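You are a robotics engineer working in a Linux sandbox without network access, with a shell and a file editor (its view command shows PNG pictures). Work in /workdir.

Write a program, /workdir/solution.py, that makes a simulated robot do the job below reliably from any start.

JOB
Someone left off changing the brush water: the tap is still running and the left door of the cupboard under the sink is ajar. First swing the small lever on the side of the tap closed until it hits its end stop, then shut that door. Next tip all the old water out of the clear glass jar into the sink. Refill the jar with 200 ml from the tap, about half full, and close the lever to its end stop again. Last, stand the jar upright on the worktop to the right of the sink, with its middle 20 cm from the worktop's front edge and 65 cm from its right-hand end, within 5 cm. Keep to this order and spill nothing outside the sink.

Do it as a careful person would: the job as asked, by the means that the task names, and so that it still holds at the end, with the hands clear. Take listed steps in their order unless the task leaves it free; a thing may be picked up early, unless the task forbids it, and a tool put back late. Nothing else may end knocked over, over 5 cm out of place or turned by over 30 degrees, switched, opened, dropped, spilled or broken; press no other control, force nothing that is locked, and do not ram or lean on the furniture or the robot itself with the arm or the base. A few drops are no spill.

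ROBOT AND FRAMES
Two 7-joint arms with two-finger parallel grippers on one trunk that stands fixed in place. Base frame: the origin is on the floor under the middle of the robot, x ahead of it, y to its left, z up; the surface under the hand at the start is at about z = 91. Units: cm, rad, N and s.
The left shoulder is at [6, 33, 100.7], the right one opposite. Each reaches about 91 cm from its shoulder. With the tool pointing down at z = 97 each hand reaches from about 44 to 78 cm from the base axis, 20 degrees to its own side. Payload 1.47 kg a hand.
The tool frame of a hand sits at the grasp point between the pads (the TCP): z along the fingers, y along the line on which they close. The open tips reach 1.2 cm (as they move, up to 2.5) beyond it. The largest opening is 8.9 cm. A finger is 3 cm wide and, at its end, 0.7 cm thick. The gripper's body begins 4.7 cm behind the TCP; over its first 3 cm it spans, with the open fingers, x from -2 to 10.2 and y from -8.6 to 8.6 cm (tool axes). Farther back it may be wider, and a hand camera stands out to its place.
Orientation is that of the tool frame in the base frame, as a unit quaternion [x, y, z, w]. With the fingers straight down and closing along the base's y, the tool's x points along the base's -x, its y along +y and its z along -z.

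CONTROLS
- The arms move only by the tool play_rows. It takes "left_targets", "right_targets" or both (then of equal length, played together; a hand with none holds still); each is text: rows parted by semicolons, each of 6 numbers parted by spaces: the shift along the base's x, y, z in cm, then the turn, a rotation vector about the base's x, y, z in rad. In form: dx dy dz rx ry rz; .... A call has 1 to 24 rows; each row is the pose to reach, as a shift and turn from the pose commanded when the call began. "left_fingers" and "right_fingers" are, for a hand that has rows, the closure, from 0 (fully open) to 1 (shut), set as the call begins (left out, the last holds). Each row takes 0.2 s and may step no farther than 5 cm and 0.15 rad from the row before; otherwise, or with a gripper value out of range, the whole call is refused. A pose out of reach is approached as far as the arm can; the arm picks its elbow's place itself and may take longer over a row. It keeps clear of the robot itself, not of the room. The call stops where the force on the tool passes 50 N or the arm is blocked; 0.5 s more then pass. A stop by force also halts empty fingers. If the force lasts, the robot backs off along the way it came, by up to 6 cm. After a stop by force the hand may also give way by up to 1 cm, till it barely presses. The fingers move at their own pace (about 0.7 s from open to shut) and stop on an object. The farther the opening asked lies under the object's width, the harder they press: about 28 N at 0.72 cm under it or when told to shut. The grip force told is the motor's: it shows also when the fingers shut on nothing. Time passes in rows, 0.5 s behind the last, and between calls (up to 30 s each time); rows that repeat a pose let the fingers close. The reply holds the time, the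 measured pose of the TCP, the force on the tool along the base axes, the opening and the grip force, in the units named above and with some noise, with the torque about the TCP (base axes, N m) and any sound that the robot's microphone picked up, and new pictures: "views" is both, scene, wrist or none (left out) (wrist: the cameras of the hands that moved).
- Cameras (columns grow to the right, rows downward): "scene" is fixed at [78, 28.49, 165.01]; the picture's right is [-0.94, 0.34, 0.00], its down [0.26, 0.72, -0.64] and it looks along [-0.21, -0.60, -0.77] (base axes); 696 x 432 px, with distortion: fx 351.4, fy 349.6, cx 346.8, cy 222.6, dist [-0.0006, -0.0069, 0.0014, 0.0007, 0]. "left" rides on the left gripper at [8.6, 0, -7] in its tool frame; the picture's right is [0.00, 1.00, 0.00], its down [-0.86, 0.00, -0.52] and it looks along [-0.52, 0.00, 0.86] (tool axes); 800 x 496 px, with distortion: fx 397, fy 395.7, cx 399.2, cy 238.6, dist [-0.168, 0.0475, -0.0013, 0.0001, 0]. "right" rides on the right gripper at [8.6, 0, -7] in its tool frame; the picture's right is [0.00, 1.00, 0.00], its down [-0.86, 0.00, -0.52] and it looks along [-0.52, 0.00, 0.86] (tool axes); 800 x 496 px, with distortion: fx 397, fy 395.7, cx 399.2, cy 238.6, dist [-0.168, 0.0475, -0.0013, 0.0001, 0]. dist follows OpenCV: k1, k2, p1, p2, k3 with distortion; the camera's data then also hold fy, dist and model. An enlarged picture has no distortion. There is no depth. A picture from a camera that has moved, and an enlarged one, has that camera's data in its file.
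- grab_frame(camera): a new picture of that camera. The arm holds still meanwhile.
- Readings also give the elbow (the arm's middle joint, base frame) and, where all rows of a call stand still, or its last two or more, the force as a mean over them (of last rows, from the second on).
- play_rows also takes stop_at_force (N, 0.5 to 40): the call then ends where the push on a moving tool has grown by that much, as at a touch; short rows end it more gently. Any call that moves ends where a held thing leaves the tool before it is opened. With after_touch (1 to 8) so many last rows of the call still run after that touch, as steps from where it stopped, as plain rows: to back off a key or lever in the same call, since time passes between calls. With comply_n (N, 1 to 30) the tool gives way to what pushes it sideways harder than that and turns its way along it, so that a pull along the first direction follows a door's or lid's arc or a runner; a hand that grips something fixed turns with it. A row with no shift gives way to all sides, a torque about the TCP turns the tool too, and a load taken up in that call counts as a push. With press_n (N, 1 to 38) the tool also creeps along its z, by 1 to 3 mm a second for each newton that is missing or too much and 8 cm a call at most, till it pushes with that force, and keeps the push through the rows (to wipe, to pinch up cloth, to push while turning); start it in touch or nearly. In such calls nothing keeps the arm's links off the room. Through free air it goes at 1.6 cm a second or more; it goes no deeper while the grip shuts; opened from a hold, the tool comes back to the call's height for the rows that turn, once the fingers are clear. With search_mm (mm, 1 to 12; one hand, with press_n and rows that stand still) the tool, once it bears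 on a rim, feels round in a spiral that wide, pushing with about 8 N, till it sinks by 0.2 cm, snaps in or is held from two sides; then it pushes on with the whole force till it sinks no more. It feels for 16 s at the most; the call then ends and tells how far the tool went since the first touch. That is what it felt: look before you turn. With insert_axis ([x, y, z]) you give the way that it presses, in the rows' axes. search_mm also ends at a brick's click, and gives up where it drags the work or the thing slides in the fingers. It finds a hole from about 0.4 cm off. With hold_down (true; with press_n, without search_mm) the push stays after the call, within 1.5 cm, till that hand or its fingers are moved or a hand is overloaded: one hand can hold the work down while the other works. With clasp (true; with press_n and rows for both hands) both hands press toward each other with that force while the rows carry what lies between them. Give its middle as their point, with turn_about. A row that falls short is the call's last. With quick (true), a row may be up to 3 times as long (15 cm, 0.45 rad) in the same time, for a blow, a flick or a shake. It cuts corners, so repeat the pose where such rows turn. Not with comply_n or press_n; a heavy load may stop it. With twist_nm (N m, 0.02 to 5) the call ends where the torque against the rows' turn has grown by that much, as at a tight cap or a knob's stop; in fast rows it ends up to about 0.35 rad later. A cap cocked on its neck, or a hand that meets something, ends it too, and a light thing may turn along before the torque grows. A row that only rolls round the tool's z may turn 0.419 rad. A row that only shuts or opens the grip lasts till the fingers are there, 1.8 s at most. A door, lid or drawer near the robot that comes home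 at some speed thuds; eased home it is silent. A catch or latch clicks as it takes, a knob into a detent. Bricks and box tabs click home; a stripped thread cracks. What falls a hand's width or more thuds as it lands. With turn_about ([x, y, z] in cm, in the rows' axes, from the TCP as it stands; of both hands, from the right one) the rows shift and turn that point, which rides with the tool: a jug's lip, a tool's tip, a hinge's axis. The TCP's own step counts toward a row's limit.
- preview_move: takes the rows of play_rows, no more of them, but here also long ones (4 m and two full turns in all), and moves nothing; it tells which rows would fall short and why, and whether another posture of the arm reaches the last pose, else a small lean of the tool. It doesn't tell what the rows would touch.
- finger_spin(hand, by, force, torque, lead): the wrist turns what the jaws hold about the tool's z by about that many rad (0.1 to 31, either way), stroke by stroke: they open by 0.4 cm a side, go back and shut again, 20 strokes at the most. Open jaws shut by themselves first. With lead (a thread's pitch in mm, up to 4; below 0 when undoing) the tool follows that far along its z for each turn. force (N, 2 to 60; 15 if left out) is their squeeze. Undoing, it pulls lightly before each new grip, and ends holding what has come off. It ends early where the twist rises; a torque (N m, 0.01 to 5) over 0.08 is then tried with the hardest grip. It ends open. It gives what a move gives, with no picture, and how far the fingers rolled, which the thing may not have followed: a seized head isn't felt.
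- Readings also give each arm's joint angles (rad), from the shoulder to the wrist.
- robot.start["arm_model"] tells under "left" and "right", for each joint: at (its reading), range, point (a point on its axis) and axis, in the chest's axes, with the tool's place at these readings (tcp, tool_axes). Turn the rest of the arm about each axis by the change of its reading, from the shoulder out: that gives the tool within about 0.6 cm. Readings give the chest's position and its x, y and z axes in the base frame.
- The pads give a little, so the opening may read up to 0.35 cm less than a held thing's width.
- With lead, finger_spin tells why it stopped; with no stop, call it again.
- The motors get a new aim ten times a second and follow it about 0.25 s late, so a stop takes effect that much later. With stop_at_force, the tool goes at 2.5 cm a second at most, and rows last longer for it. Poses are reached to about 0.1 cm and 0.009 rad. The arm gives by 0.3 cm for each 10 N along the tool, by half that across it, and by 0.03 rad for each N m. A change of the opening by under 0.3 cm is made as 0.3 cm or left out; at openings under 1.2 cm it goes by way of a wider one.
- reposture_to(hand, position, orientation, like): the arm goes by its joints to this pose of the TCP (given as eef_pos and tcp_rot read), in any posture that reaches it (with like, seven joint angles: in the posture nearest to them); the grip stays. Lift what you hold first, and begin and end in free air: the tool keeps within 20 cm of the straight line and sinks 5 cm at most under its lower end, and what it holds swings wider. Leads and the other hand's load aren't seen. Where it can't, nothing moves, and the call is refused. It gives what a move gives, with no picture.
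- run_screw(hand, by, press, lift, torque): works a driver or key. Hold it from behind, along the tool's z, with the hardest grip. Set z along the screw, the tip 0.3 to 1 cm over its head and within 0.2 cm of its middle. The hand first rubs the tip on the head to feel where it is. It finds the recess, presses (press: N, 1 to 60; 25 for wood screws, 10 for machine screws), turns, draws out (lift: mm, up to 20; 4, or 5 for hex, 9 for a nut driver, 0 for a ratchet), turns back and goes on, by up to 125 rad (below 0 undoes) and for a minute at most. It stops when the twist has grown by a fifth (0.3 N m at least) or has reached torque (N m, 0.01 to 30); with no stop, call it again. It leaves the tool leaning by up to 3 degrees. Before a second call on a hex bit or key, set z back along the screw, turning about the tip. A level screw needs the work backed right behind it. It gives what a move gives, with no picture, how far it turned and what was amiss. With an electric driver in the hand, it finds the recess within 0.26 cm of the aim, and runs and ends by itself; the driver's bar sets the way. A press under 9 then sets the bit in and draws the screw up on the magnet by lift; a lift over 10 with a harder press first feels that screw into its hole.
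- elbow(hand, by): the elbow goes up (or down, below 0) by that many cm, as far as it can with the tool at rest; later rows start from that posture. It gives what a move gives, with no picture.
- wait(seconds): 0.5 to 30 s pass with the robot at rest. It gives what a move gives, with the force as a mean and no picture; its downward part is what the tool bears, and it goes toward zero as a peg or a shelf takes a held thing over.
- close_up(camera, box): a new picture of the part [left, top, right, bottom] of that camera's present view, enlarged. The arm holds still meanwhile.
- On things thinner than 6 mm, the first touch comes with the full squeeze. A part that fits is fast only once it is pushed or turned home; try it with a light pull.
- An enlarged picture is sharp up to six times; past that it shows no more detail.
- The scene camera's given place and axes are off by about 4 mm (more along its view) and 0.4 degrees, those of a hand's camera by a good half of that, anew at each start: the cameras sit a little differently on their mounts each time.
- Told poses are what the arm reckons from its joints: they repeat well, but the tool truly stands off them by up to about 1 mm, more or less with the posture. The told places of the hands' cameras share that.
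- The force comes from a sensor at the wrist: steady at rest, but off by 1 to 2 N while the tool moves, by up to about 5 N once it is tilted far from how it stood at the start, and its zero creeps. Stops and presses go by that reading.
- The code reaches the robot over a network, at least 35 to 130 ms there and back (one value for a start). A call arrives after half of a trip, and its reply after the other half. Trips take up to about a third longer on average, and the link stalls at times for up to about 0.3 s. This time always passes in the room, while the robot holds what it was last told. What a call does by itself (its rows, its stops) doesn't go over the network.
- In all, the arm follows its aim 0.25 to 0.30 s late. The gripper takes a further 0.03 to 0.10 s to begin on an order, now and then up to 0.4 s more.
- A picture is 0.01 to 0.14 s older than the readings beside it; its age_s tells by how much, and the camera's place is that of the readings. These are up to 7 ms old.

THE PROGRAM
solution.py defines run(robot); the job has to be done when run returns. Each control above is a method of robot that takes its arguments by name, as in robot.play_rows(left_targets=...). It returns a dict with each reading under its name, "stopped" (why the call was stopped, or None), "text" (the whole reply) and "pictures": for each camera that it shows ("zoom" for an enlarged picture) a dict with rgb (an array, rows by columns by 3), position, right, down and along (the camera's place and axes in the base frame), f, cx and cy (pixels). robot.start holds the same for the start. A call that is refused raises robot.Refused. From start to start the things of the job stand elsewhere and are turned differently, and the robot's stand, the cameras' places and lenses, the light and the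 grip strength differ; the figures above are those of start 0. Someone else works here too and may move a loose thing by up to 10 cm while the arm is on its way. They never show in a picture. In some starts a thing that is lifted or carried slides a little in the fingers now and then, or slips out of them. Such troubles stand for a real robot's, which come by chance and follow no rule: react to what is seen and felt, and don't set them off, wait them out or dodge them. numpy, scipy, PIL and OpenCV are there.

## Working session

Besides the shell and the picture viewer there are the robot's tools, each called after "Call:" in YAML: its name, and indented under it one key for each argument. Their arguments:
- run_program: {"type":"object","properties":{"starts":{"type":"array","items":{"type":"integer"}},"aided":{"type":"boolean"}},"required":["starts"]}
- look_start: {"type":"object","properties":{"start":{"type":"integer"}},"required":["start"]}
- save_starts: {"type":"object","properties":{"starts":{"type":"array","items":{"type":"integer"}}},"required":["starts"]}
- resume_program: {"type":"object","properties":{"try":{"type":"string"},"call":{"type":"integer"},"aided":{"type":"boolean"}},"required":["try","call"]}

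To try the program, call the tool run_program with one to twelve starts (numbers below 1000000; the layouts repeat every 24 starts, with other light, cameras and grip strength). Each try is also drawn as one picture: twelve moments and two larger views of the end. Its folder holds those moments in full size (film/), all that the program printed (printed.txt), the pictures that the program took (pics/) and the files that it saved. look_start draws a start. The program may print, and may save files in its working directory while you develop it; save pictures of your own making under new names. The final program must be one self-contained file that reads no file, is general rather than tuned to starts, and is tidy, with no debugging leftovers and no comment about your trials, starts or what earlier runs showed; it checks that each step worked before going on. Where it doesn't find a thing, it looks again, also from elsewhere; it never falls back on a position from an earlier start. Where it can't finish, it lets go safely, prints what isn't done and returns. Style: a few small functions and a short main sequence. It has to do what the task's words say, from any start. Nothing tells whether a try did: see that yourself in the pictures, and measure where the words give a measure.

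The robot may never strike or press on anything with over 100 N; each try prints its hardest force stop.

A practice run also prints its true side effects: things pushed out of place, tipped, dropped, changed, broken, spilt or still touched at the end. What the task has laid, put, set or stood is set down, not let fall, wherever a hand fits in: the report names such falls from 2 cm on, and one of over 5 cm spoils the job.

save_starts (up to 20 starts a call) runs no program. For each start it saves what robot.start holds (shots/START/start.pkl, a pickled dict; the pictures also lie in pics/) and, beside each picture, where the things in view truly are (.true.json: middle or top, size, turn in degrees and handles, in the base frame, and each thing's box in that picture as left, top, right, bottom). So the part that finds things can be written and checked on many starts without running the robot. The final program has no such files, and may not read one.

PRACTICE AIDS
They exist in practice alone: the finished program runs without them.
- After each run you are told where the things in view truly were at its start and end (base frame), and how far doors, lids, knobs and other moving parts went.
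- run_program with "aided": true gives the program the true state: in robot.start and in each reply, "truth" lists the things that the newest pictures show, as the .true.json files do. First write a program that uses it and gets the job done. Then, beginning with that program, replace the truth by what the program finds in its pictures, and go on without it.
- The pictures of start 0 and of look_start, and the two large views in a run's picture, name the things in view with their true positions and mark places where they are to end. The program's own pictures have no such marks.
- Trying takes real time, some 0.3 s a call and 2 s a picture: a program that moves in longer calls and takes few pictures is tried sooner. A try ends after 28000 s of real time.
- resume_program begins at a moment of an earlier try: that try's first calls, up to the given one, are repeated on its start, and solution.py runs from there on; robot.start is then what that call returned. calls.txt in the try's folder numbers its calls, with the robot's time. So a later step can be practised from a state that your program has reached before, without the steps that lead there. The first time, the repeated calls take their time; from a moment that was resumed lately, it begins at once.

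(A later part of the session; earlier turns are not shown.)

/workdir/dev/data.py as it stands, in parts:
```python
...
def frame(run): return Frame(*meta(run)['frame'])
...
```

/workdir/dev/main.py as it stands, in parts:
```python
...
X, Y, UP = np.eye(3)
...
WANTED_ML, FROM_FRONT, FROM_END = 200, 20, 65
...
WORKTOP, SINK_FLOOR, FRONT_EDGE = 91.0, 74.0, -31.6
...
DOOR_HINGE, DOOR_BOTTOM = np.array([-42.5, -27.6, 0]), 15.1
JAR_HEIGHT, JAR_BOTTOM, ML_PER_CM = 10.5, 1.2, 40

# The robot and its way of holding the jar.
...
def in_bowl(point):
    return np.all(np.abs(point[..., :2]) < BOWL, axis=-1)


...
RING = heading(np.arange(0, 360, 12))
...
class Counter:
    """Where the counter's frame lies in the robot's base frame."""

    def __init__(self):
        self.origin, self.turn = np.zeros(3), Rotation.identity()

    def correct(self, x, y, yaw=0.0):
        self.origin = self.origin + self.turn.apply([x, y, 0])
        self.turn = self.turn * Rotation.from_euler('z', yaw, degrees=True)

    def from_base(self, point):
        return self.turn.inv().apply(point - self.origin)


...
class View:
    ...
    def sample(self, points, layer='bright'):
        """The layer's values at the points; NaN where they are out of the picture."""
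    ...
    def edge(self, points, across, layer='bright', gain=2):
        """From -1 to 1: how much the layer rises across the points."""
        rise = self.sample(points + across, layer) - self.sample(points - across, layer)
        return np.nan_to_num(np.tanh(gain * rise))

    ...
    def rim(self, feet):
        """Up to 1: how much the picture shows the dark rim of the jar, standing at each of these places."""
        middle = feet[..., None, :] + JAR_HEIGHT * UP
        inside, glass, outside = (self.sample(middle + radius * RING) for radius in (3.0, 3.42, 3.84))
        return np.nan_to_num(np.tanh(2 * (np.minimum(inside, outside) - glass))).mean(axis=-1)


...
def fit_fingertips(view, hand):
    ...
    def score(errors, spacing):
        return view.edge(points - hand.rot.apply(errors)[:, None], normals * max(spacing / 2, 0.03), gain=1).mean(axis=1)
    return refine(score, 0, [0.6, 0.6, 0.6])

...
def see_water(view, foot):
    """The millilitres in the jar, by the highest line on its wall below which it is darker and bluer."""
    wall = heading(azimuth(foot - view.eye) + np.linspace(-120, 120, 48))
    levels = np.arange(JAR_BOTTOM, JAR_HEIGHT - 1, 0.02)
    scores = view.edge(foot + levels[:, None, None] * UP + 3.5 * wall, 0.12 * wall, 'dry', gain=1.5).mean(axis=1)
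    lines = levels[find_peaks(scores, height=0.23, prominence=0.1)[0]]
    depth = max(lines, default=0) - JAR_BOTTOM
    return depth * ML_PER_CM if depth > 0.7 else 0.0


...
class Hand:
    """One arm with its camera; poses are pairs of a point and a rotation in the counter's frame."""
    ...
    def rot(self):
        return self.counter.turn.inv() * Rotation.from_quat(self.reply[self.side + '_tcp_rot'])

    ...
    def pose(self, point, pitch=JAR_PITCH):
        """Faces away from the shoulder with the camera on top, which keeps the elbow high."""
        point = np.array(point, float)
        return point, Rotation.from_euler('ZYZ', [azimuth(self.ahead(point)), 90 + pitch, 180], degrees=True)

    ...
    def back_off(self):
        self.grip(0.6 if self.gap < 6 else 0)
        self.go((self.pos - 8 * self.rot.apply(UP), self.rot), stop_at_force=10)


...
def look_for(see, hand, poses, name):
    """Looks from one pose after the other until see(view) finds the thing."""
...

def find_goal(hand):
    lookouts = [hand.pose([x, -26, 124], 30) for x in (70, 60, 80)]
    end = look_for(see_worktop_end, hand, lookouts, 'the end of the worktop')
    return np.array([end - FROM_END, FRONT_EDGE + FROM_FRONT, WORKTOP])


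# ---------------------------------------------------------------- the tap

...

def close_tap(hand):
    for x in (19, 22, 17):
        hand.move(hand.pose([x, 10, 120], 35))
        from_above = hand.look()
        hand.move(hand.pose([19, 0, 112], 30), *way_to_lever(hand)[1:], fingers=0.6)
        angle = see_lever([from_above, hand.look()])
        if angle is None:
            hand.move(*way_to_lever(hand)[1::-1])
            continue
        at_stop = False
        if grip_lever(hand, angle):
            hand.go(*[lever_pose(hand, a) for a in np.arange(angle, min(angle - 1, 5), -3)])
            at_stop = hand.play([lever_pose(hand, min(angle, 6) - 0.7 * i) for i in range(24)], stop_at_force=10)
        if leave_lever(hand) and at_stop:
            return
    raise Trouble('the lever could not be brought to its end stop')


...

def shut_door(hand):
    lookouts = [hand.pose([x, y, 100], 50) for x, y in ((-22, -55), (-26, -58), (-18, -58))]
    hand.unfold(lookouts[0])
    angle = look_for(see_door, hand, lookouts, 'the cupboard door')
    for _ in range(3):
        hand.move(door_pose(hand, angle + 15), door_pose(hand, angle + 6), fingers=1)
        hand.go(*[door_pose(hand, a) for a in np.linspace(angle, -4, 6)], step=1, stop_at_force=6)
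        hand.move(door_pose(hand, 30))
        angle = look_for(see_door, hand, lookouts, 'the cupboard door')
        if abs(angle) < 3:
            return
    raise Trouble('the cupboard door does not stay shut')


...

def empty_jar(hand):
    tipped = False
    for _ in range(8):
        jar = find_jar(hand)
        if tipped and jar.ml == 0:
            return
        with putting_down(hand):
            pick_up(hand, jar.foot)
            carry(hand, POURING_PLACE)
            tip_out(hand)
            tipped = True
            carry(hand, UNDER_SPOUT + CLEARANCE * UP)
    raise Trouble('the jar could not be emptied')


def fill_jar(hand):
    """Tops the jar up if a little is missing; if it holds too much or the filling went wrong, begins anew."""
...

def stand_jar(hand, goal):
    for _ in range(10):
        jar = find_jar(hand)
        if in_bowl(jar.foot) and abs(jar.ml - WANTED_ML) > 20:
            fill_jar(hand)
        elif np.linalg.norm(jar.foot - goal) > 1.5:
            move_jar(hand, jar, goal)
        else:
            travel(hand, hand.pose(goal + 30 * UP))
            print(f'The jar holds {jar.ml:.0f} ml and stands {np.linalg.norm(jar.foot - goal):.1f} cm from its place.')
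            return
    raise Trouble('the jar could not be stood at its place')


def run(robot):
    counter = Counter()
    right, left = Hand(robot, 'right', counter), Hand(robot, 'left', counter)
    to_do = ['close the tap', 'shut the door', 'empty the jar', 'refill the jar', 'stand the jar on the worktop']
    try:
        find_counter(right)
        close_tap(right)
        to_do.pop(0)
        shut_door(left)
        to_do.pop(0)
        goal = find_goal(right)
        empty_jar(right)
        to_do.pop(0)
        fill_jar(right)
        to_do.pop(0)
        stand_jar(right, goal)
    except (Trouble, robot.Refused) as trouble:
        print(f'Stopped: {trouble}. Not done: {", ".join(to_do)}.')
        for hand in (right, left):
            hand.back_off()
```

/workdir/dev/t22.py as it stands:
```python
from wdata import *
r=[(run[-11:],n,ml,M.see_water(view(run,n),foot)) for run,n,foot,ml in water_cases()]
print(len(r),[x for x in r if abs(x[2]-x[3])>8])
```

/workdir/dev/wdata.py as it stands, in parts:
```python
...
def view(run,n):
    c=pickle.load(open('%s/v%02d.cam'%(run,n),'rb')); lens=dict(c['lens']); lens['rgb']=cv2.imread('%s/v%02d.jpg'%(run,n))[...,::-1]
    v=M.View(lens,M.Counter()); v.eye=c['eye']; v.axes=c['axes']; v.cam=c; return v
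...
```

```bash
cd /workdir && cp dev/main.py dev/main_before_tidy.py && python3 - <<'E'
s=open('dev/main.py').read()
def sub(a,b):
    global s
    assert s.count(a)==1,(s.count(a),a)
    s=s.replace(a,b)
sub("JAR_HEIGHT, JAR_BOTTOM, ML_PER_CM = 10.5, 1.2, 40\n","JAR_HEIGHT, JAR_BOTTOM, JAR_INSIDE, JAR_RIM, ML_PER_CM = 10.5, 1.2, 3.5, 3.42, 40\n")
sub("(self.sample(middle + radius * RING) for radius in (3.0, 3.42, 3.84))","(self.sample(middle + (JAR_RIM + off) * RING) for off in (-0.42, 0, 0.42))")
sub("""    scores = view.edge(foot + levels[:, None, None] * UP + 3.5 * wall, 0.12 * wall, 'dry', gain=1.5).mean(axis=1)
""","""    arcs = foot + levels[:, None, None] * UP + JAR_INSIDE * wall
    scores = view.edge(arcs, 0.12 * wall, 'dry', gain=1.5).mean(axis=1)
""")
sub("""        return view.edge(points - hand.rot.apply(errors)[:, None], normals * max(spacing / 2, 0.03), gain=1).mean(axis=1)
""","""        seen = points - hand.rot.apply(errors)[:, None]
        return view.edge(seen, normals * max(spacing / 2, 0.03), gain=1).mean(axis=1)
""")
sub('''    """Where the counter's frame lies in the robot's base frame."""''','''    """Where the counter's frame lies in the robot's base frame, and where its worktop ends."""''')
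sub("self.origin, self.turn = np.zeros(3), Rotation.identity()","self.origin, self.turn, self.right_end = np.zeros(3), Rotation.identity(), None")
sub(s[s.index("def find_goal(hand):"):s.index("# ---------------------------------------------------------------- the tap")],
'''def measure_worktop(hand):
    lookouts = [hand.pose([x, -26, 124], 30) for x in (70, 60, 80)]
    hand.counter.right_end = look_for(see_worktop_end, hand, lookouts, 'the end of the worktop')


''')
sub("def close_tap(hand):\n",'def close_tap(hand):\n    """Done once the hand has felt the end stop and the stream is gone."""\n')
sub("def shut_door(hand):\n",'def shut_door(hand):\n    """Eases the door home with the fingertips; done once it is seen shut with the hand away."""\n')
sub("def empty_jar(hand):\n",'def empty_jar(hand):\n    """Done once the jar has been tipped out and is seen standing empty."""\n')
sub("def stand_jar(hand, goal):\n",'def stand_jar(hand):\n    """Done once the jar is seen standing free at its place."""\n    goal = np.array([hand.counter.right_end - FROM_END, FRONT_EDGE + FROM_FRONT, WORKTOP])\n')
sub("""        if in_bowl(jar.foot) and abs(jar.ml - WANTED_ML) > 20:
            fill_jar(hand)
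        elif np.linalg.norm(jar.foot - goal) > 1.5:
""","""        distance = np.linalg.norm(jar.foot - goal)
        if in_bowl(jar.foot) and abs(jar.ml - WANTED_ML) > 20:
            fill_jar(hand)
        elif distance > 1.5:
""")
sub("print(f'The jar holds {jar.ml:.0f} ml and stands {np.linalg.norm(jar.foot - goal):.1f} cm from its place.')","print(f'The jar holds about {jar.ml:.0f} ml and stands {distance:.1f} cm from its place.')")
sub(s[s.index("def run(robot):"):],'''# ---------------------------------------------------------------- the job

def run(robot):
    counter = Counter()
    right, left = Hand(robot, 'right', counter), Hand(robot, 'left', counter)
    steps = [('find the sink', find_counter, right),
             ('close the tap', close_tap, right),
             ('shut the cupboard door', shut_door, left),
             ('measure the worktop', measure_worktop, right),
             ('empty the jar', empty_jar, right),
             ('refill the jar', fill_jar, right),
             ('stand the jar on the worktop', stand_jar, right)]
    for done, (_, step, hand) in enumerate(steps):
        try:
            step(hand)
        except (Trouble, robot.Refused) as trouble:
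            print(f'Stopped: {trouble}. Not done: {", ".join(name for name, *_ in steps[done:])}.')
            hand.back_off()
            return
''')
open('dev/main.py','w').write(s)
E
awk 'length>120{print FILENAME": "FNR": "length}' dev/main.py; (cd dev && python3 t22.py); cp dev/main.py solution.py; grep -n -i "debug\|trial\|open(\|truth\|start [0-9]" solution.py
```

```text
362 [('024_start56', 25, 44.0, np.float64(192.00000000000017))]
```

Call:
run_program:
  starts: [75,76,77,78,79,80,81,82,83,84,85,86]

```text
start 75: the program ran to its end; ended at 196 s after 104 calls; force stops 0; side effects: none; picture: runs/031_start75/film.png
truly, at the start (base frame, cm): tap lever middle [85.1, -58.2, 97.7], turned to 40.0 degrees (shut 0.0, open 40.0); left sink cupboard door middle [65.3, 1.5, 44.3], turned to 20.0 degrees (shut 0.0, open 94.0); rinse jar middle [34.2, -45.5, 96.2], turned -2.0 degrees; sink bowl middle [73.7, -38.4, 75.2], turned -135.0 degrees; right worktop top [25.7, -85.5, 91.0], turned -135.0 degrees
truly, at the end (base frame, cm): tap lever middle [86.0, -59.1, 98.2], turned to -0.0 degrees (shut 0.0, open 40.0); left sink cupboard door middle [69.8, -4.4, 44.3], turned to -0.0 degrees (shut 0.0, open 94.0); rinse jar middle [36.9, -58.3, 96.2], turned -18.0 degrees; sink bowl middle [73.7, -38.4, 75.2], turned -135.0 degrees; right worktop top [25.7, -85.5, 91.0], turned -135.0 degrees; mug middle [15.6, -72.1, 95.7], turned -135.0 degrees; kitchen roll middle [57.3, -81.3, 102.5], turned 135.0 degrees
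truly, parts that move: tap lever turns from 0 (shut) to 40 (open) degrees: 40 at the start, -0 to 40 on the way, -0 at the end; left sink cupboard door turns from 0 (shut) to 94 (open) degrees: 20 at the start, -0 to 20 on the way, -0 at the end; tap spout turns from 0 (shut) to 60 (open) degrees: 0 at the start, 0 to 0 on the way, -0 at the end; right sink cupboard door turns from 0 (shut) to 94 (open) degrees: 0 at the start, 0 to 0 on the way, 0 at the end; kettle lid turns from 0 (shut) to 82 (open) degrees: -0 at the start, -0 to -0 on the way, -0 at the end; kettle switch turns from 0 (shut) to 14 (open) degrees: 0 at the start, 0 to 0 on the way, 0 at the end; top drawer slides from 0 (shut) to 475 (open) mm: 0 at the start, 0 to 0 on the way, 0 at the end
The jar holds about 189 ml and stands 0.1 cm from its place.

start 76: the program ran to its end; ended at 190 s after 106 calls; force stops 0; side effects: none; picture: runs/031_start76/film.png
truly, at the start (base frame, cm): tap lever middle [85.1, -58.2, 97.7], turned to 40.0 degrees (shut 0.0, open 40.0); left sink cupboard door middle [65.3, 1.5, 44.3], turned to 20.0 degrees (shut 0.0, open 94.0); rinse jar middle [28.4, -56.9, 96.2], turned 53.0 degrees; sink bowl middle [73.7, -38.4, 75.2], turned -135.0 degrees; right worktop top [25.7, -85.5, 91.0], turned -135.0 degrees; mug middle [15.6, -72.1, 95.7], turned -135.0 degrees
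truly, at the end (base frame, cm): tap lever middle [86.0, -59.1, 98.2], turned to 0.0 degrees (shut 0.0, open 40.0); left sink cupboard door middle [69.8, -4.4, 44.3], turned to -0.0 degrees (shut 0.0, open 94.0); rinse jar middle [37.1, -58.5, 96.2], turned 62.0 degrees; sink bowl middle [73.7, -38.4, 75.2], turned -135.0 degrees; right worktop top [25.7, -85.5, 91.0], turned -135.0 degrees; kitchen roll middle [57.3, -81.3, 102.5], turned 135.0 degrees; mug middle [15.6, -72.1, 95.7], turned -135.0 degrees
truly, parts that move: tap lever turns from 0 (shut) to 40 (open) degrees: 40 at the start, 0 to 40 on the way, 0 at the end; left sink cupboard door turns from 0 (shut) to 94 (open) degrees: 20 at the start, -0 to 20 on the way, -0 at the end; tap spout turns from 0 (shut) to 60 (open) degrees: 0 at the start, 0 to 0 on the way, -0 at the end; right sink cupboard door turns from 0 (shut) to 94 (open) degrees: 0 at the start, 0 to 0 on the way, 0 at the end; kettle lid turns from 0 (shut) to 82 (open) degrees: -0 at the start, -0 to -0 on the way, -0 at the end; kettle switch turns from 0 (shut) to 14 (open) degrees: 0 at the start, 0 to 0 on the way, 0 at the end; top drawer slides from 0 (shut) to 475 (open) mm: 0 at the start, 0 to 0 on the way, 0 at the end
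The jar holds about 195 ml and stands 0.2 cm from its place.

start 77: the program ran to its end; ended at 212 s after 119 calls; force stops 0; side effects: none; picture: runs/031_start77/film.png
truly, at the start (base frame, cm): tap lever middle [85.1, -58.2, 97.7], turned to 40.0 degrees (shut 0.0, open 40.0); left sink cupboard door middle [65.3, 1.5, 44.3], turned to 20.0 degrees (shut 0.0, open 94.0); rinse jar middle [33.2, -62.2, 96.2], turned 142.0 degrees; sink bowl middle [73.7, -38.4, 75.2], turned -135.0 degrees; right worktop top [25.7, -85.5, 91.0], turned -135.0 degrees
truly, at the end (base frame, cm): tap lever middle [86.0, -59.1, 98.2], turned to 0.0 degrees (shut 0.0, open 40.0); left sink cupboard door middle [69.8, -4.4, 44.3], turned to -0.0 degrees (shut 0.0, open 94.0); rinse jar middle [37.1, -58.4, 96.2], turned 140.0 degrees; sink bowl middle [73.7, -38.4, 75.2], turned -135.0 degrees; right worktop top [25.7, -85.5, 91.0], turned -135.0 degrees; kitchen roll middle [57.3, -81.3, 102.5], turned 135.0 degrees; mug middle [15.6, -72.1, 95.7], turned -135.0 degrees
truly, parts that move: tap lever turns from 0 (shut) to 40 (open) degrees: 40 at the start, 0 to 40 on the way, 0 at the end; left sink cupboard door turns from 0 (shut) to 94 (open) degrees: 20 at the start, -0 to 20 on the way, -0 at the end; tap spout turns from 0 (shut) to 60 (open) degrees: 0 at the start, 0 to 0 on the way, -0 at the end; right sink cupboard door turns from 0 (shut) to 94 (open) degrees: 0 at the start, 0 to 0 on the way, 0 at the end; kettle lid turns from 0 (shut) to 82 (open) degrees: -0 at the start, -0 to -0 on the way, -0 at the end; kettle switch turns from 0 (shut) to 14 (open) degrees: 0 at the start, 0 to 0 on the way, 0 at the end; top drawer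 slides from 0 (shut) to 475 (open) mm: 0 at the start, 0 to 0 on the way, 0 at the end; second drawer slides from 0 (shut) to 475 (open) mm: 0 at the start, 0 to 0 on the way, 0 at the end
The jar is not where the fingers should have it; looking for it again.
The jar holds about 196 ml and stands 0.1 cm from its place.

start 78: the program ran to its end; ended at 181 s after 104 calls; force stops 0; side effects: none; picture: runs/031_start78/film.png
truly, at the start (base frame, cm): tap lever middle [85.1, -58.2, 97.7], turned to 40.0 degrees (shut 0.0, open 40.0); left sink cupboard door middle [65.3, 1.5, 44.3], turned to 20.0 degrees (shut 0.0, open 94.0); rinse jar middle [36.9, -46.1, 96.2], turned 97.0 degrees; sink bowl middle [73.7, -38.4, 75.2], turned -135.0 degrees; right worktop top [25.7, -85.5, 91.0], turned -135.0 degrees
truly, at the end (base frame, cm): tap lever middle [86.0, -59.1, 98.2], turned to -0.0 degrees (shut 0.0, open 40.0); left sink cupboard door middle [69.8, -4.4, 44.3], turned to -0.0 degrees (shut 0.0, open 94.0); rinse jar middle [37.0, -58.3, 96.2], turned 82.0 degrees; sink bowl middle [73.7, -38.4, 75.2], turned -135.0 degrees; right worktop top [25.7, -85.5, 91.0], turned -135.0 degrees; mug middle [15.6, -72.1, 95.7], turned -135.0 degrees; kitchen roll middle [57.3, -81.3, 102.5], turned 135.0 degrees
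truly, parts that move: tap lever turns from 0 (shut) to 40 (open) degrees: 40 at the start, 0 to 40 on the way, -0 at the end; left sink cupboard door turns from 0 (shut) to 94 (open) degrees: 20 at the start, -0 to 20 on the way, -0 at the end; tap spout turns from 0 (shut) to 60 (open) degrees: 0 at the start, 0 to 0 on the way, -0 at the end; right sink cupboard door turns from 0 (shut) to 94 (open) degrees: 0 at the start, 0 to 0 on the way, 0 at the end; kettle lid turns from 0 (shut) to 82 (open) degrees: -0 at the start, -0 to -0 on the way, -0 at the end; kettle switch turns from 0 (shut) to 14 (open) degrees: 0 at the start, 0 to 0 on the way, 0 at the end; top drawer slides from 0 (shut) to 475 (open) mm: 0 at the start, 0 to 0 on the way, 0 at the end
The jar holds about 193 ml and stands 0.0 cm from its place.

start 79: the program ran to its end; ended at 240 s after 135 calls; force stops 0; side effects: none; picture: runs/031_start79/film.png
truly, at the start (base frame, cm): tap lever middle [88.7, -54.7, 97.7], turned to 40.0 degrees (shut 0.0, open 40.0); left sink cupboard door middle [68.9, 5.0, 44.3], turned to 20.0 degrees (shut 0.0, open 94.0); rinse jar middle [33.9, -49.4, 96.2], turned 24.0 degrees; sink bowl middle [77.3, -34.8, 75.2], turned -135.0 degrees; right worktop top [29.2, -81.9, 91.0], turned -135.0 degrees
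truly, at the end (base frame, cm): tap lever middle [89.5, -55.6, 98.2], turned to -0.0 degrees (shut 0.0, open 40.0); left sink cupboard door middle [73.3, -0.9, 44.3], turned to -0.0 degrees (shut 0.0, open 94.0); rinse jar middle [40.7, -54.9, 96.2], turned 19.0 degrees; sink bowl middle [77.3, -34.8, 75.2], turned -135.0 degrees; right worktop top [29.2, -81.9, 91.0], turned -135.0 degrees; kitchen roll middle [60.8, -77.8, 102.5], turned 135.0 degrees; mug middle [19.1, -68.6, 95.7], turned -135.0 degrees
truly, parts that move: tap lever turns from 0 (shut) to 40 (open) degrees: 40 at the start, -0 to 40 on the way, -0 at the end; left sink cupboard door turns from 0 (shut) to 94 (open) degrees: 20 at the start, -0 to 20 on the way, -0 at the end; tap spout turns from 0 (shut) to 60 (open) degrees: 0 at the start, 0 to 0 on the way, 0 at the end; right sink cupboard door turns from 0 (shut) to 94 (open) degrees: 0 at the start, 0 to 0 on the way, 0 at the end; kettle lid turns from 0 (shut) to 82 (open) degrees: -0 at the start, -0 to -0 on the way, -0 at the end; kettle switch turns from 0 (shut) to 14 (open) degrees: 0 at the start, 0 to 0 on the way, 0 at the end; top drawer slides from 0 (shut) to 475 (open) mm: 0 at the start, 0 to 0 on the way, 0 at the end
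The jar is not where the fingers should have it; looking for it again.
The jar is not where the fingers should have it; looking for it again.
The jar holds about 194 ml and stands 0.0 cm from its place.

start 80: the program ran to its end; ended at 194 s after 104 calls; force stops 0; side effects: none; picture: runs/031_start80/film.png
truly, at the start (base frame, cm): tap lever middle [85.1, -58.2, 97.7], turned to 40.0 degrees (shut 0.0, open 40.0); left sink cupboard door middle [65.3, 1.5, 44.3], turned to 20.0 degrees (shut 0.0, open 94.0); rinse jar middle [44.2, -57.1, 96.2], turned -61.0 degrees; sink bowl middle [73.7, -38.4, 75.2], turned -135.0 degrees; right worktop top [25.7, -85.5, 91.0], turned -135.0 degrees
truly, at the end (base frame, cm): tap lever middle [86.0, -59.1, 98.2], turned to -0.0 degrees (shut 0.0, open 40.0); left sink cupboard door middle [69.8, -4.4, 44.3], turned to -0.0 degrees (shut 0.0, open 94.0); rinse jar middle [37.2, -58.5, 96.2], turned -68.0 degrees; sink bowl middle [73.7, -38.4, 75.2], turned -135.0 degrees; right worktop top [25.7, -85.5, 91.0], turned -135.0 degrees; kitchen roll middle [57.3, -81.3, 102.5], turned 135.0 degrees; mug middle [15.6, -72.1, 95.7], turned -135.0 degrees
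truly, parts that move: tap lever turns from 0 (shut) to 40 (open) degrees: 40 at the start, 0 to 40 on the way, -0 at the end; left sink cupboard door turns from 0 (shut) to 94 (open) degrees: 20 at the start, -0 to 20 on the way, -0 at the end; tap spout turns from 0 (shut) to 60 (open) degrees: 0 at the start, 0 to 0 on the way, 0 at the end; right sink cupboard door turns from 0 (shut) to 94 (open) degrees: 0 at the start, 0 to 0 on the way, 0 at the end; kettle lid turns from 0 (shut) to 82 (open) degrees: -0 at the start, -0 to -0 on the way, -0 at the end; kettle switch turns from 0 (shut) to 14 (open) degrees: 0 at the start, 0 to 0 on the way, 0 at the end; top drawer slides from 0 (shut) to 475 (open) mm: 0 at the start, 0 to 0 on the way, 0 at the end
The jar holds about 195 ml and stands 0.0 cm from its place.

start 81: the program ran to its end; ended at 192 s after 106 calls; force stops 0; side effects: none; picture: runs/031_start81/film.png
truly, at the start (base frame, cm): tap lever middle [85.1, -58.2, 97.7], turned to 40.0 degrees (shut 0.0, open 40.0); left sink cupboard door middle [65.3, 1.5, 44.3], turned to 20.0 degrees (shut 0.0, open 94.0); rinse jar middle [36.9, -58.0, 96.2], turned 82.0 degrees; sink bowl middle [73.7, -38.4, 75.2], turned -135.0 degrees; right worktop top [25.7, -85.5, 91.0], turned -135.0 degrees
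truly, at the end (base frame, cm): tap lever middle [86.0, -59.1, 98.2], turned to 0.1 degrees (shut 0.0, open 40.0); left sink cupboard door middle [69.8, -4.4, 44.3], turned to -0.0 degrees (shut 0.0, open 94.0); rinse jar middle [37.0, -59.0, 96.2], turned 80.0 degrees; sink bowl middle [73.7, -38.4, 75.2], turned -135.0 degrees; right worktop top [25.7, -85.5, 91.0], turned -135.0 degrees; kitchen roll middle [57.3, -81.3, 102.5], turned 135.0 degrees; mug middle [15.6, -72.1, 95.7], turned -135.0 degrees
truly, parts that move: tap lever turns from 0 (shut) to 40 (open) degrees: 40 at the start, 0 to 40 on the way, 0.1 at the end; left sink cupboard door turns from 0 (shut) to 94 (open) degrees: 20 at the start, -0 to 20 on the way, -0 at the end; tap spout turns from 0 (shut) to 60 (open) degrees: 0 at the start, 0 to 0 on the way, 0 at the end; right sink cupboard door turns from 0 (shut) to 94 (open) degrees: 0 at the start, 0 to 0 on the way, 0 at the end; kettle lid turns from 0 (shut) to 82 (open) degrees: -0 at the start, -0 to -0 on the way, -0 at the end; kettle switch turns from 0 (shut) to 14 (open) degrees: 0 at the start, 0 to 0 on the way, 0 at the end; top drawer slides from 0 (shut) to 475 (open) mm: 0 at the start, 0 to 0 on the way, 0 at the end
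The jar holds about 200 ml and stands 0.2 cm from its place.

start 82: the program ran to its end; ended at 193 s after 104 calls; force stops 0; side effects: none; picture: runs/031_start82/film.png
truly, at the start (base frame, cm): tap lever middle [88.7, -54.7, 97.7], turned to 40.0 degrees (shut 0.0, open 40.0); left sink cupboard door middle [68.9, 5.0, 44.3], turned to 20.0 degrees (shut 0.0, open 94.0); rinse jar middle [38.0, -47.4, 96.2], turned 134.0 degrees; sink bowl middle [77.3, -34.8, 75.2], turned -135.0 degrees; right worktop top [29.2, -81.9, 91.0], turned -135.0 degrees
truly, at the end (base frame, cm): tap lever middle [89.5, -55.6, 98.2], turned to -0.0 degrees (shut 0.0, open 40.0); left sink cupboard door middle [73.3, -0.9, 44.3], turned to -0.0 degrees (shut 0.0, open 94.0); rinse jar middle [40.6, -54.8, 96.2], turned 126.0 degrees; sink bowl middle [77.3, -34.8, 75.2], turned -135.0 degrees; right worktop top [29.2, -81.9, 91.0], turned -135.0 degrees; kitchen roll middle [60.8, -77.8, 102.5], turned 135.0 degrees; mug middle [19.1, -68.6, 95.7], turned -135.0 degrees
truly, parts that move: tap lever turns from 0 (shut) to 40 (open) degrees: 40 at the start, -0 to 40 on the way, -0 at the end; left sink cupboard door turns from 0 (shut) to 94 (open) degrees: 20 at the start, -0 to 20 on the way, -0 at the end; tap spout turns from 0 (shut) to 60 (open) degrees: 0 at the start, 0 to 0 on the way, 0 at the end; right sink cupboard door turns from 0 (shut) to 94 (open) degrees: 0 at the start, 0 to 0 on the way, 0 at the end; kettle lid turns from 0 (shut) to 82 (open) degrees: -0 at the start, -0 to -0 on the way, -0 at the end; kettle switch turns from 0 (shut) to 14 (open) degrees: 0 at the start, 0 to 0 on the way, 0 at the end; top drawer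 slides from 0 (shut) to 475 (open) mm: 0 at the start, 0 to 0 on the way, 0 at the end
The jar holds about 192 ml and stands 0.1 cm from its place.

start 83: the program ran to its end; ended at 190 s after 106 calls; force stops 0; side effects: none; picture: runs/031_start83/film.png
truly, at the start (base frame, cm): tap lever middle [85.1, -58.2, 97.7], turned to 40.0 degrees (shut 0.0, open 40.0); left sink cupboard door middle [65.3, 1.5, 44.3], turned to 20.0 degrees (shut 0.0, open 94.0); rinse jar middle [36.3, -58.3, 96.2], turned 14.0 degrees; sink bowl middle [73.7, -38.4, 75.2], turned -135.0 degrees; right worktop top [25.7, -85.5, 91.0], turned -135.0 degrees; kitchen roll middle [57.3, -81.3, 102.5], turned 135.0 degrees; mug middle [15.6, -72.1, 95.7], turned -135.0 degrees; tap spout middle [84.7, -49.4, 118.2], turned to 0.0 degrees (shut 0.0, open 60.0)
truly, at the end (base frame, cm): tap lever middle [86.0, -59.1, 98.2], turned to -0.0 degrees (shut 0.0, open 40.0); left sink cupboard door middle [69.8, -4.4, 44.3], turned to -0.0 degrees (shut 0.0, open 94.0); rinse jar middle [37.0, -58.7, 96.2], turned 13.0 degrees; sink bowl middle [73.7, -38.4, 75.2], turned -135.0 degrees; right worktop top [25.7, -85.5, 91.0], turned -135.0 degrees; mug middle [15.6, -72.1, 95.7], turned -135.0 degrees; kitchen roll middle [57.3, -81.3, 102.5], turned 135.0 degrees
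truly, parts that move: tap lever turns from 0 (shut) to 40 (open) degrees: 40 at the start, 0 to 40 on the way, -0 at the end; left sink cupboard door turns from 0 (shut) to 94 (open) degrees: 20 at the start, -0 to 20 on the way, -0 at the end; tap spout turns from 0 (shut) to 60 (open) degrees: 0 at the start, 0 to 0 on the way, 0 at the end; right sink cupboard door turns from 0 (shut) to 94 (open) degrees: 0 at the start, 0 to 0 on the way, 0 at the end; kettle lid turns from 0 (shut) to 82 (open) degrees: -0 at the start, -0 to -0 on the way, -0 at the end; kettle switch turns from 0 (shut) to 14 (open) degrees: 0 at the start, 0 to 0 on the way, 0 at the end; top drawer slides from 0 (shut) to 475 (open) mm: 0 at the start, 0 to 0 on the way, 0 at the end
The jar holds about 199 ml and stands 0.1 cm from its place.

start 84: the program ran to its end; ended at 185 s after 104 calls; force stops 0; side effects: none; picture: runs/031_start84/film.png
truly, at the start (base frame, cm): tap lever middle [88.7, -54.7, 97.7], turned to 40.0 degrees (shut 0.0, open 40.0); left sink cupboard door middle [68.9, 5.0, 44.3], turned to 20.0 degrees (shut 0.0, open 94.0); rinse jar middle [47.4, -55.3, 96.2], turned -49.0 degrees; sink bowl middle [77.3, -34.8, 75.2], turned -135.0 degrees; right worktop top [29.2, -81.9, 91.0], turned -135.0 degrees
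truly, at the end (base frame, cm): tap lever middle [89.5, -55.6, 98.2], turned to 0.1 degrees (shut 0.0, open 40.0); left sink cupboard door middle [73.3, -0.9, 44.3], turned to -0.0 degrees (shut 0.0, open 94.0); rinse jar middle [40.8, -54.4, 96.2], turned -57.0 degrees; sink bowl middle [77.3, -34.8, 75.2], turned -135.0 degrees; right worktop top [29.2, -81.9, 91.0], turned -135.0 degrees; kitchen roll middle [60.8, -77.8, 102.5], turned 135.0 degrees; mug middle [19.1, -68.6, 95.7], turned -135.0 degrees
truly, parts that move: tap lever turns from 0 (shut) to 40 (open) degrees: 40 at the start, -0 to 40 on the way, 0.1 at the end; left sink cupboard door turns from 0 (shut) to 94 (open) degrees: 20 at the start, -0 to 20 on the way, -0 at the end; tap spout turns from 0 (shut) to 60 (open) degrees: 0 at the start, 0 to 0 on the way, 0 at the end; right sink cupboard door turns from 0 (shut) to 94 (open) degrees: 0 at the start, 0 to 0 on the way, 0 at the end; kettle lid turns from 0 (shut) to 82 (open) degrees: -0 at the start, -0 to -0 on the way, -0 at the end; kettle switch turns from 0 (shut) to 14 (open) degrees: 0 at the start, 0 to 0 on the way, 0 at the end; top drawer slides from 0 (shut) to 475 (open) mm: 0 at the start, 0 to 0 on the way, 0 at the end
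The jar holds about 202 ml and stands 0.0 cm from its place.

start 85: the program ran to its end; ended at 184 s after 104 calls; force stops 0; side effects: none; picture: runs/031_start85/film.png
truly, at the start (base frame, cm): tap lever middle [85.1, -58.2, 97.7], turned to 40.0 degrees (shut 0.0, open 40.0); left sink cupboard door middle [65.3, 1.5, 44.3], turned to 20.0 degrees (shut 0.0, open 94.0); rinse jar middle [43.3, -54.2, 96.2], turned -53.0 degrees; sink bowl middle [73.7, -38.4, 75.2], turned -135.0 degrees; right worktop top [25.7, -85.5, 91.0], turned -135.0 degrees
truly, at the end (base frame, cm): tap lever middle [86.0, -59.1, 98.2], turned to -0.0 degrees (shut 0.0, open 40.0); left sink cupboard door middle [69.8, -4.4, 44.3], turned to -0.0 degrees (shut 0.0, open 94.0); rinse jar middle [37.5, -58.0, 96.2], turned -62.0 degrees; sink bowl middle [73.7, -38.4, 75.2], turned -135.0 degrees; right worktop top [25.7, -85.5, 91.0], turned -135.0 degrees; kitchen roll middle [57.3, -81.3, 102.5], turned 135.0 degrees; mug middle [15.6, -72.1, 95.7], turned -135.0 degrees
truly, parts that move: tap lever turns from 0 (shut) to 40 (open) degrees: 40 at the start, 0 to 40 on the way, -0 at the end; left sink cupboard door turns from 0 (shut) to 94 (open) degrees: 20 at the start, -0 to 20 on the way, -0 at the end; tap spout turns from 0 (shut) to 60 (open) degrees: 0 at the start, 0 to 0 on the way, -0 at the end; right sink cupboard door turns from 0 (shut) to 94 (open) degrees: 0 at the start, 0 to 0 on the way, 0 at the end; kettle lid turns from 0 (shut) to 82 (open) degrees: -0 at the start, -0 to -0 on the way, -0 at the end; kettle switch turns from 0 (shut) to 14 (open) degrees: 0 at the start, 0 to 0 on the way, 0 at the end; top drawer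 slides from 0 (shut) to 475 (open) mm: 0 at the start, 0 to 0 on the way, 0 at the end
The jar holds about 190 ml and stands 0.2 cm from its place.

start 86: the program ran to its end; ended at 221 s after 112 calls; force stops 0; side effects: none; picture: runs/031_start86/film.png
truly, at the start (base frame, cm): tap lever middle [85.1, -58.2, 97.7], turned to 40.0 degrees (shut 0.0, open 40.0); left sink cupboard door middle [65.3, 1.5, 44.3], turned to 20.0 degrees (shut 0.0, open 94.0); rinse jar middle [35.2, -65.3, 96.2], turned -24.0 degrees; sink bowl middle [73.7, -38.4, 75.2], turned -135.0 degrees
truly, at the end (base frame, cm): tap lever middle [86.0, -59.1, 98.2], turned to -0.0 degrees (shut 0.0, open 40.0); left sink cupboard door middle [69.8, -4.4, 44.3], turned to -0.0 degrees (shut 0.0, open 94.0); rinse jar middle [37.0, -58.3, 96.2], turned -14.0 degrees; sink bowl middle [73.7, -38.4, 75.2], turned -135.0 degrees; right worktop top [25.7, -85.5, 91.0], turned -135.0 degrees; kitchen roll middle [57.3, -81.3, 102.5], turned 135.0 degrees; mug middle [15.6, -72.1, 95.7], turned -135.0 degrees
truly, parts that move: tap lever turns from 0 (shut) to 40 (open) degrees: 40 at the start, -0 to 40 on the way, -0 at the end; left sink cupboard door turns from 0 (shut) to 94 (open) degrees: 20 at the start, -0 to 20 on the way, -0 at the end; tap spout turns from 0 (shut) to 60 (open) degrees: 0 at the start, 0 to 0 on the way, 0 at the end; right sink cupboard door turns from 0 (shut) to 94 (open) degrees: 0 at the start, 0 to 0 on the way, 0 at the end; kettle lid turns from 0 (shut) to 82 (open) degrees: -0 at the start, -0 to -0 on the way, -0 at the end; kettle switch turns from 0 (shut) to 14 (open) degrees: 0 at the start, 0 to 0 on the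 way, 0 at the end; top drawer slides from 0 (shut) to 475 (open) mm: 0 at the start, 0 to 0 on the way, 0 at the end; second drawer slides from 0 (shut) to 475 (open) mm: 0 at the start, 0 to 0 on the way, 0 at the end
The jar is not where the fingers should have it; looking for it again.
The jar holds about 201 ml and stands 0.1 cm from its place.
```

```bash
cd /workdir && cmp dev/main.py solution.py && echo same && wc -l solution.py && ls runs | tail -20 && ls runs/031_start77 runs/031_start77/film && cat runs/031_start77/printed.txt runs/031_start79/printed.txt runs/031_start86/printed.txt
```

```text
same
646 solution.py
029_start68
029_start69
029_start70
029_start71
029_start72
029_start73
029_start74
030_start63
031_start75
031_start76
031_start77
031_start78
031_start79
031_start80
031_start81
031_start82
031_start83
031_start84
031_start85
031_start86
runs/031_start77:
calls.txt
film
film.png
pics
printed.txt
solution.py

runs/031_start77/film:
00_0s.png
01_11s.png
02_34s.png
03_48s.png
04_64s.png
05_87s.png
06_102s.png
07_119s.png
08_138s.png
09_158s.png
10_191s.png
11_212s.png
The jar is not where the fingers should have it; looking for it again.
The jar holds about 196 ml and stands 0.1 cm from its place.
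The jar is not where the fingers should have it; looking for it again.
The jar is not where the fingers should have it; looking for it again.
The jar holds about 194 ml and stands 0.0 cm from its place.
The jar is not where the fingers should have it; looking for it again.
The jar holds about 201 ml and stands 0.1 cm from its place.
```

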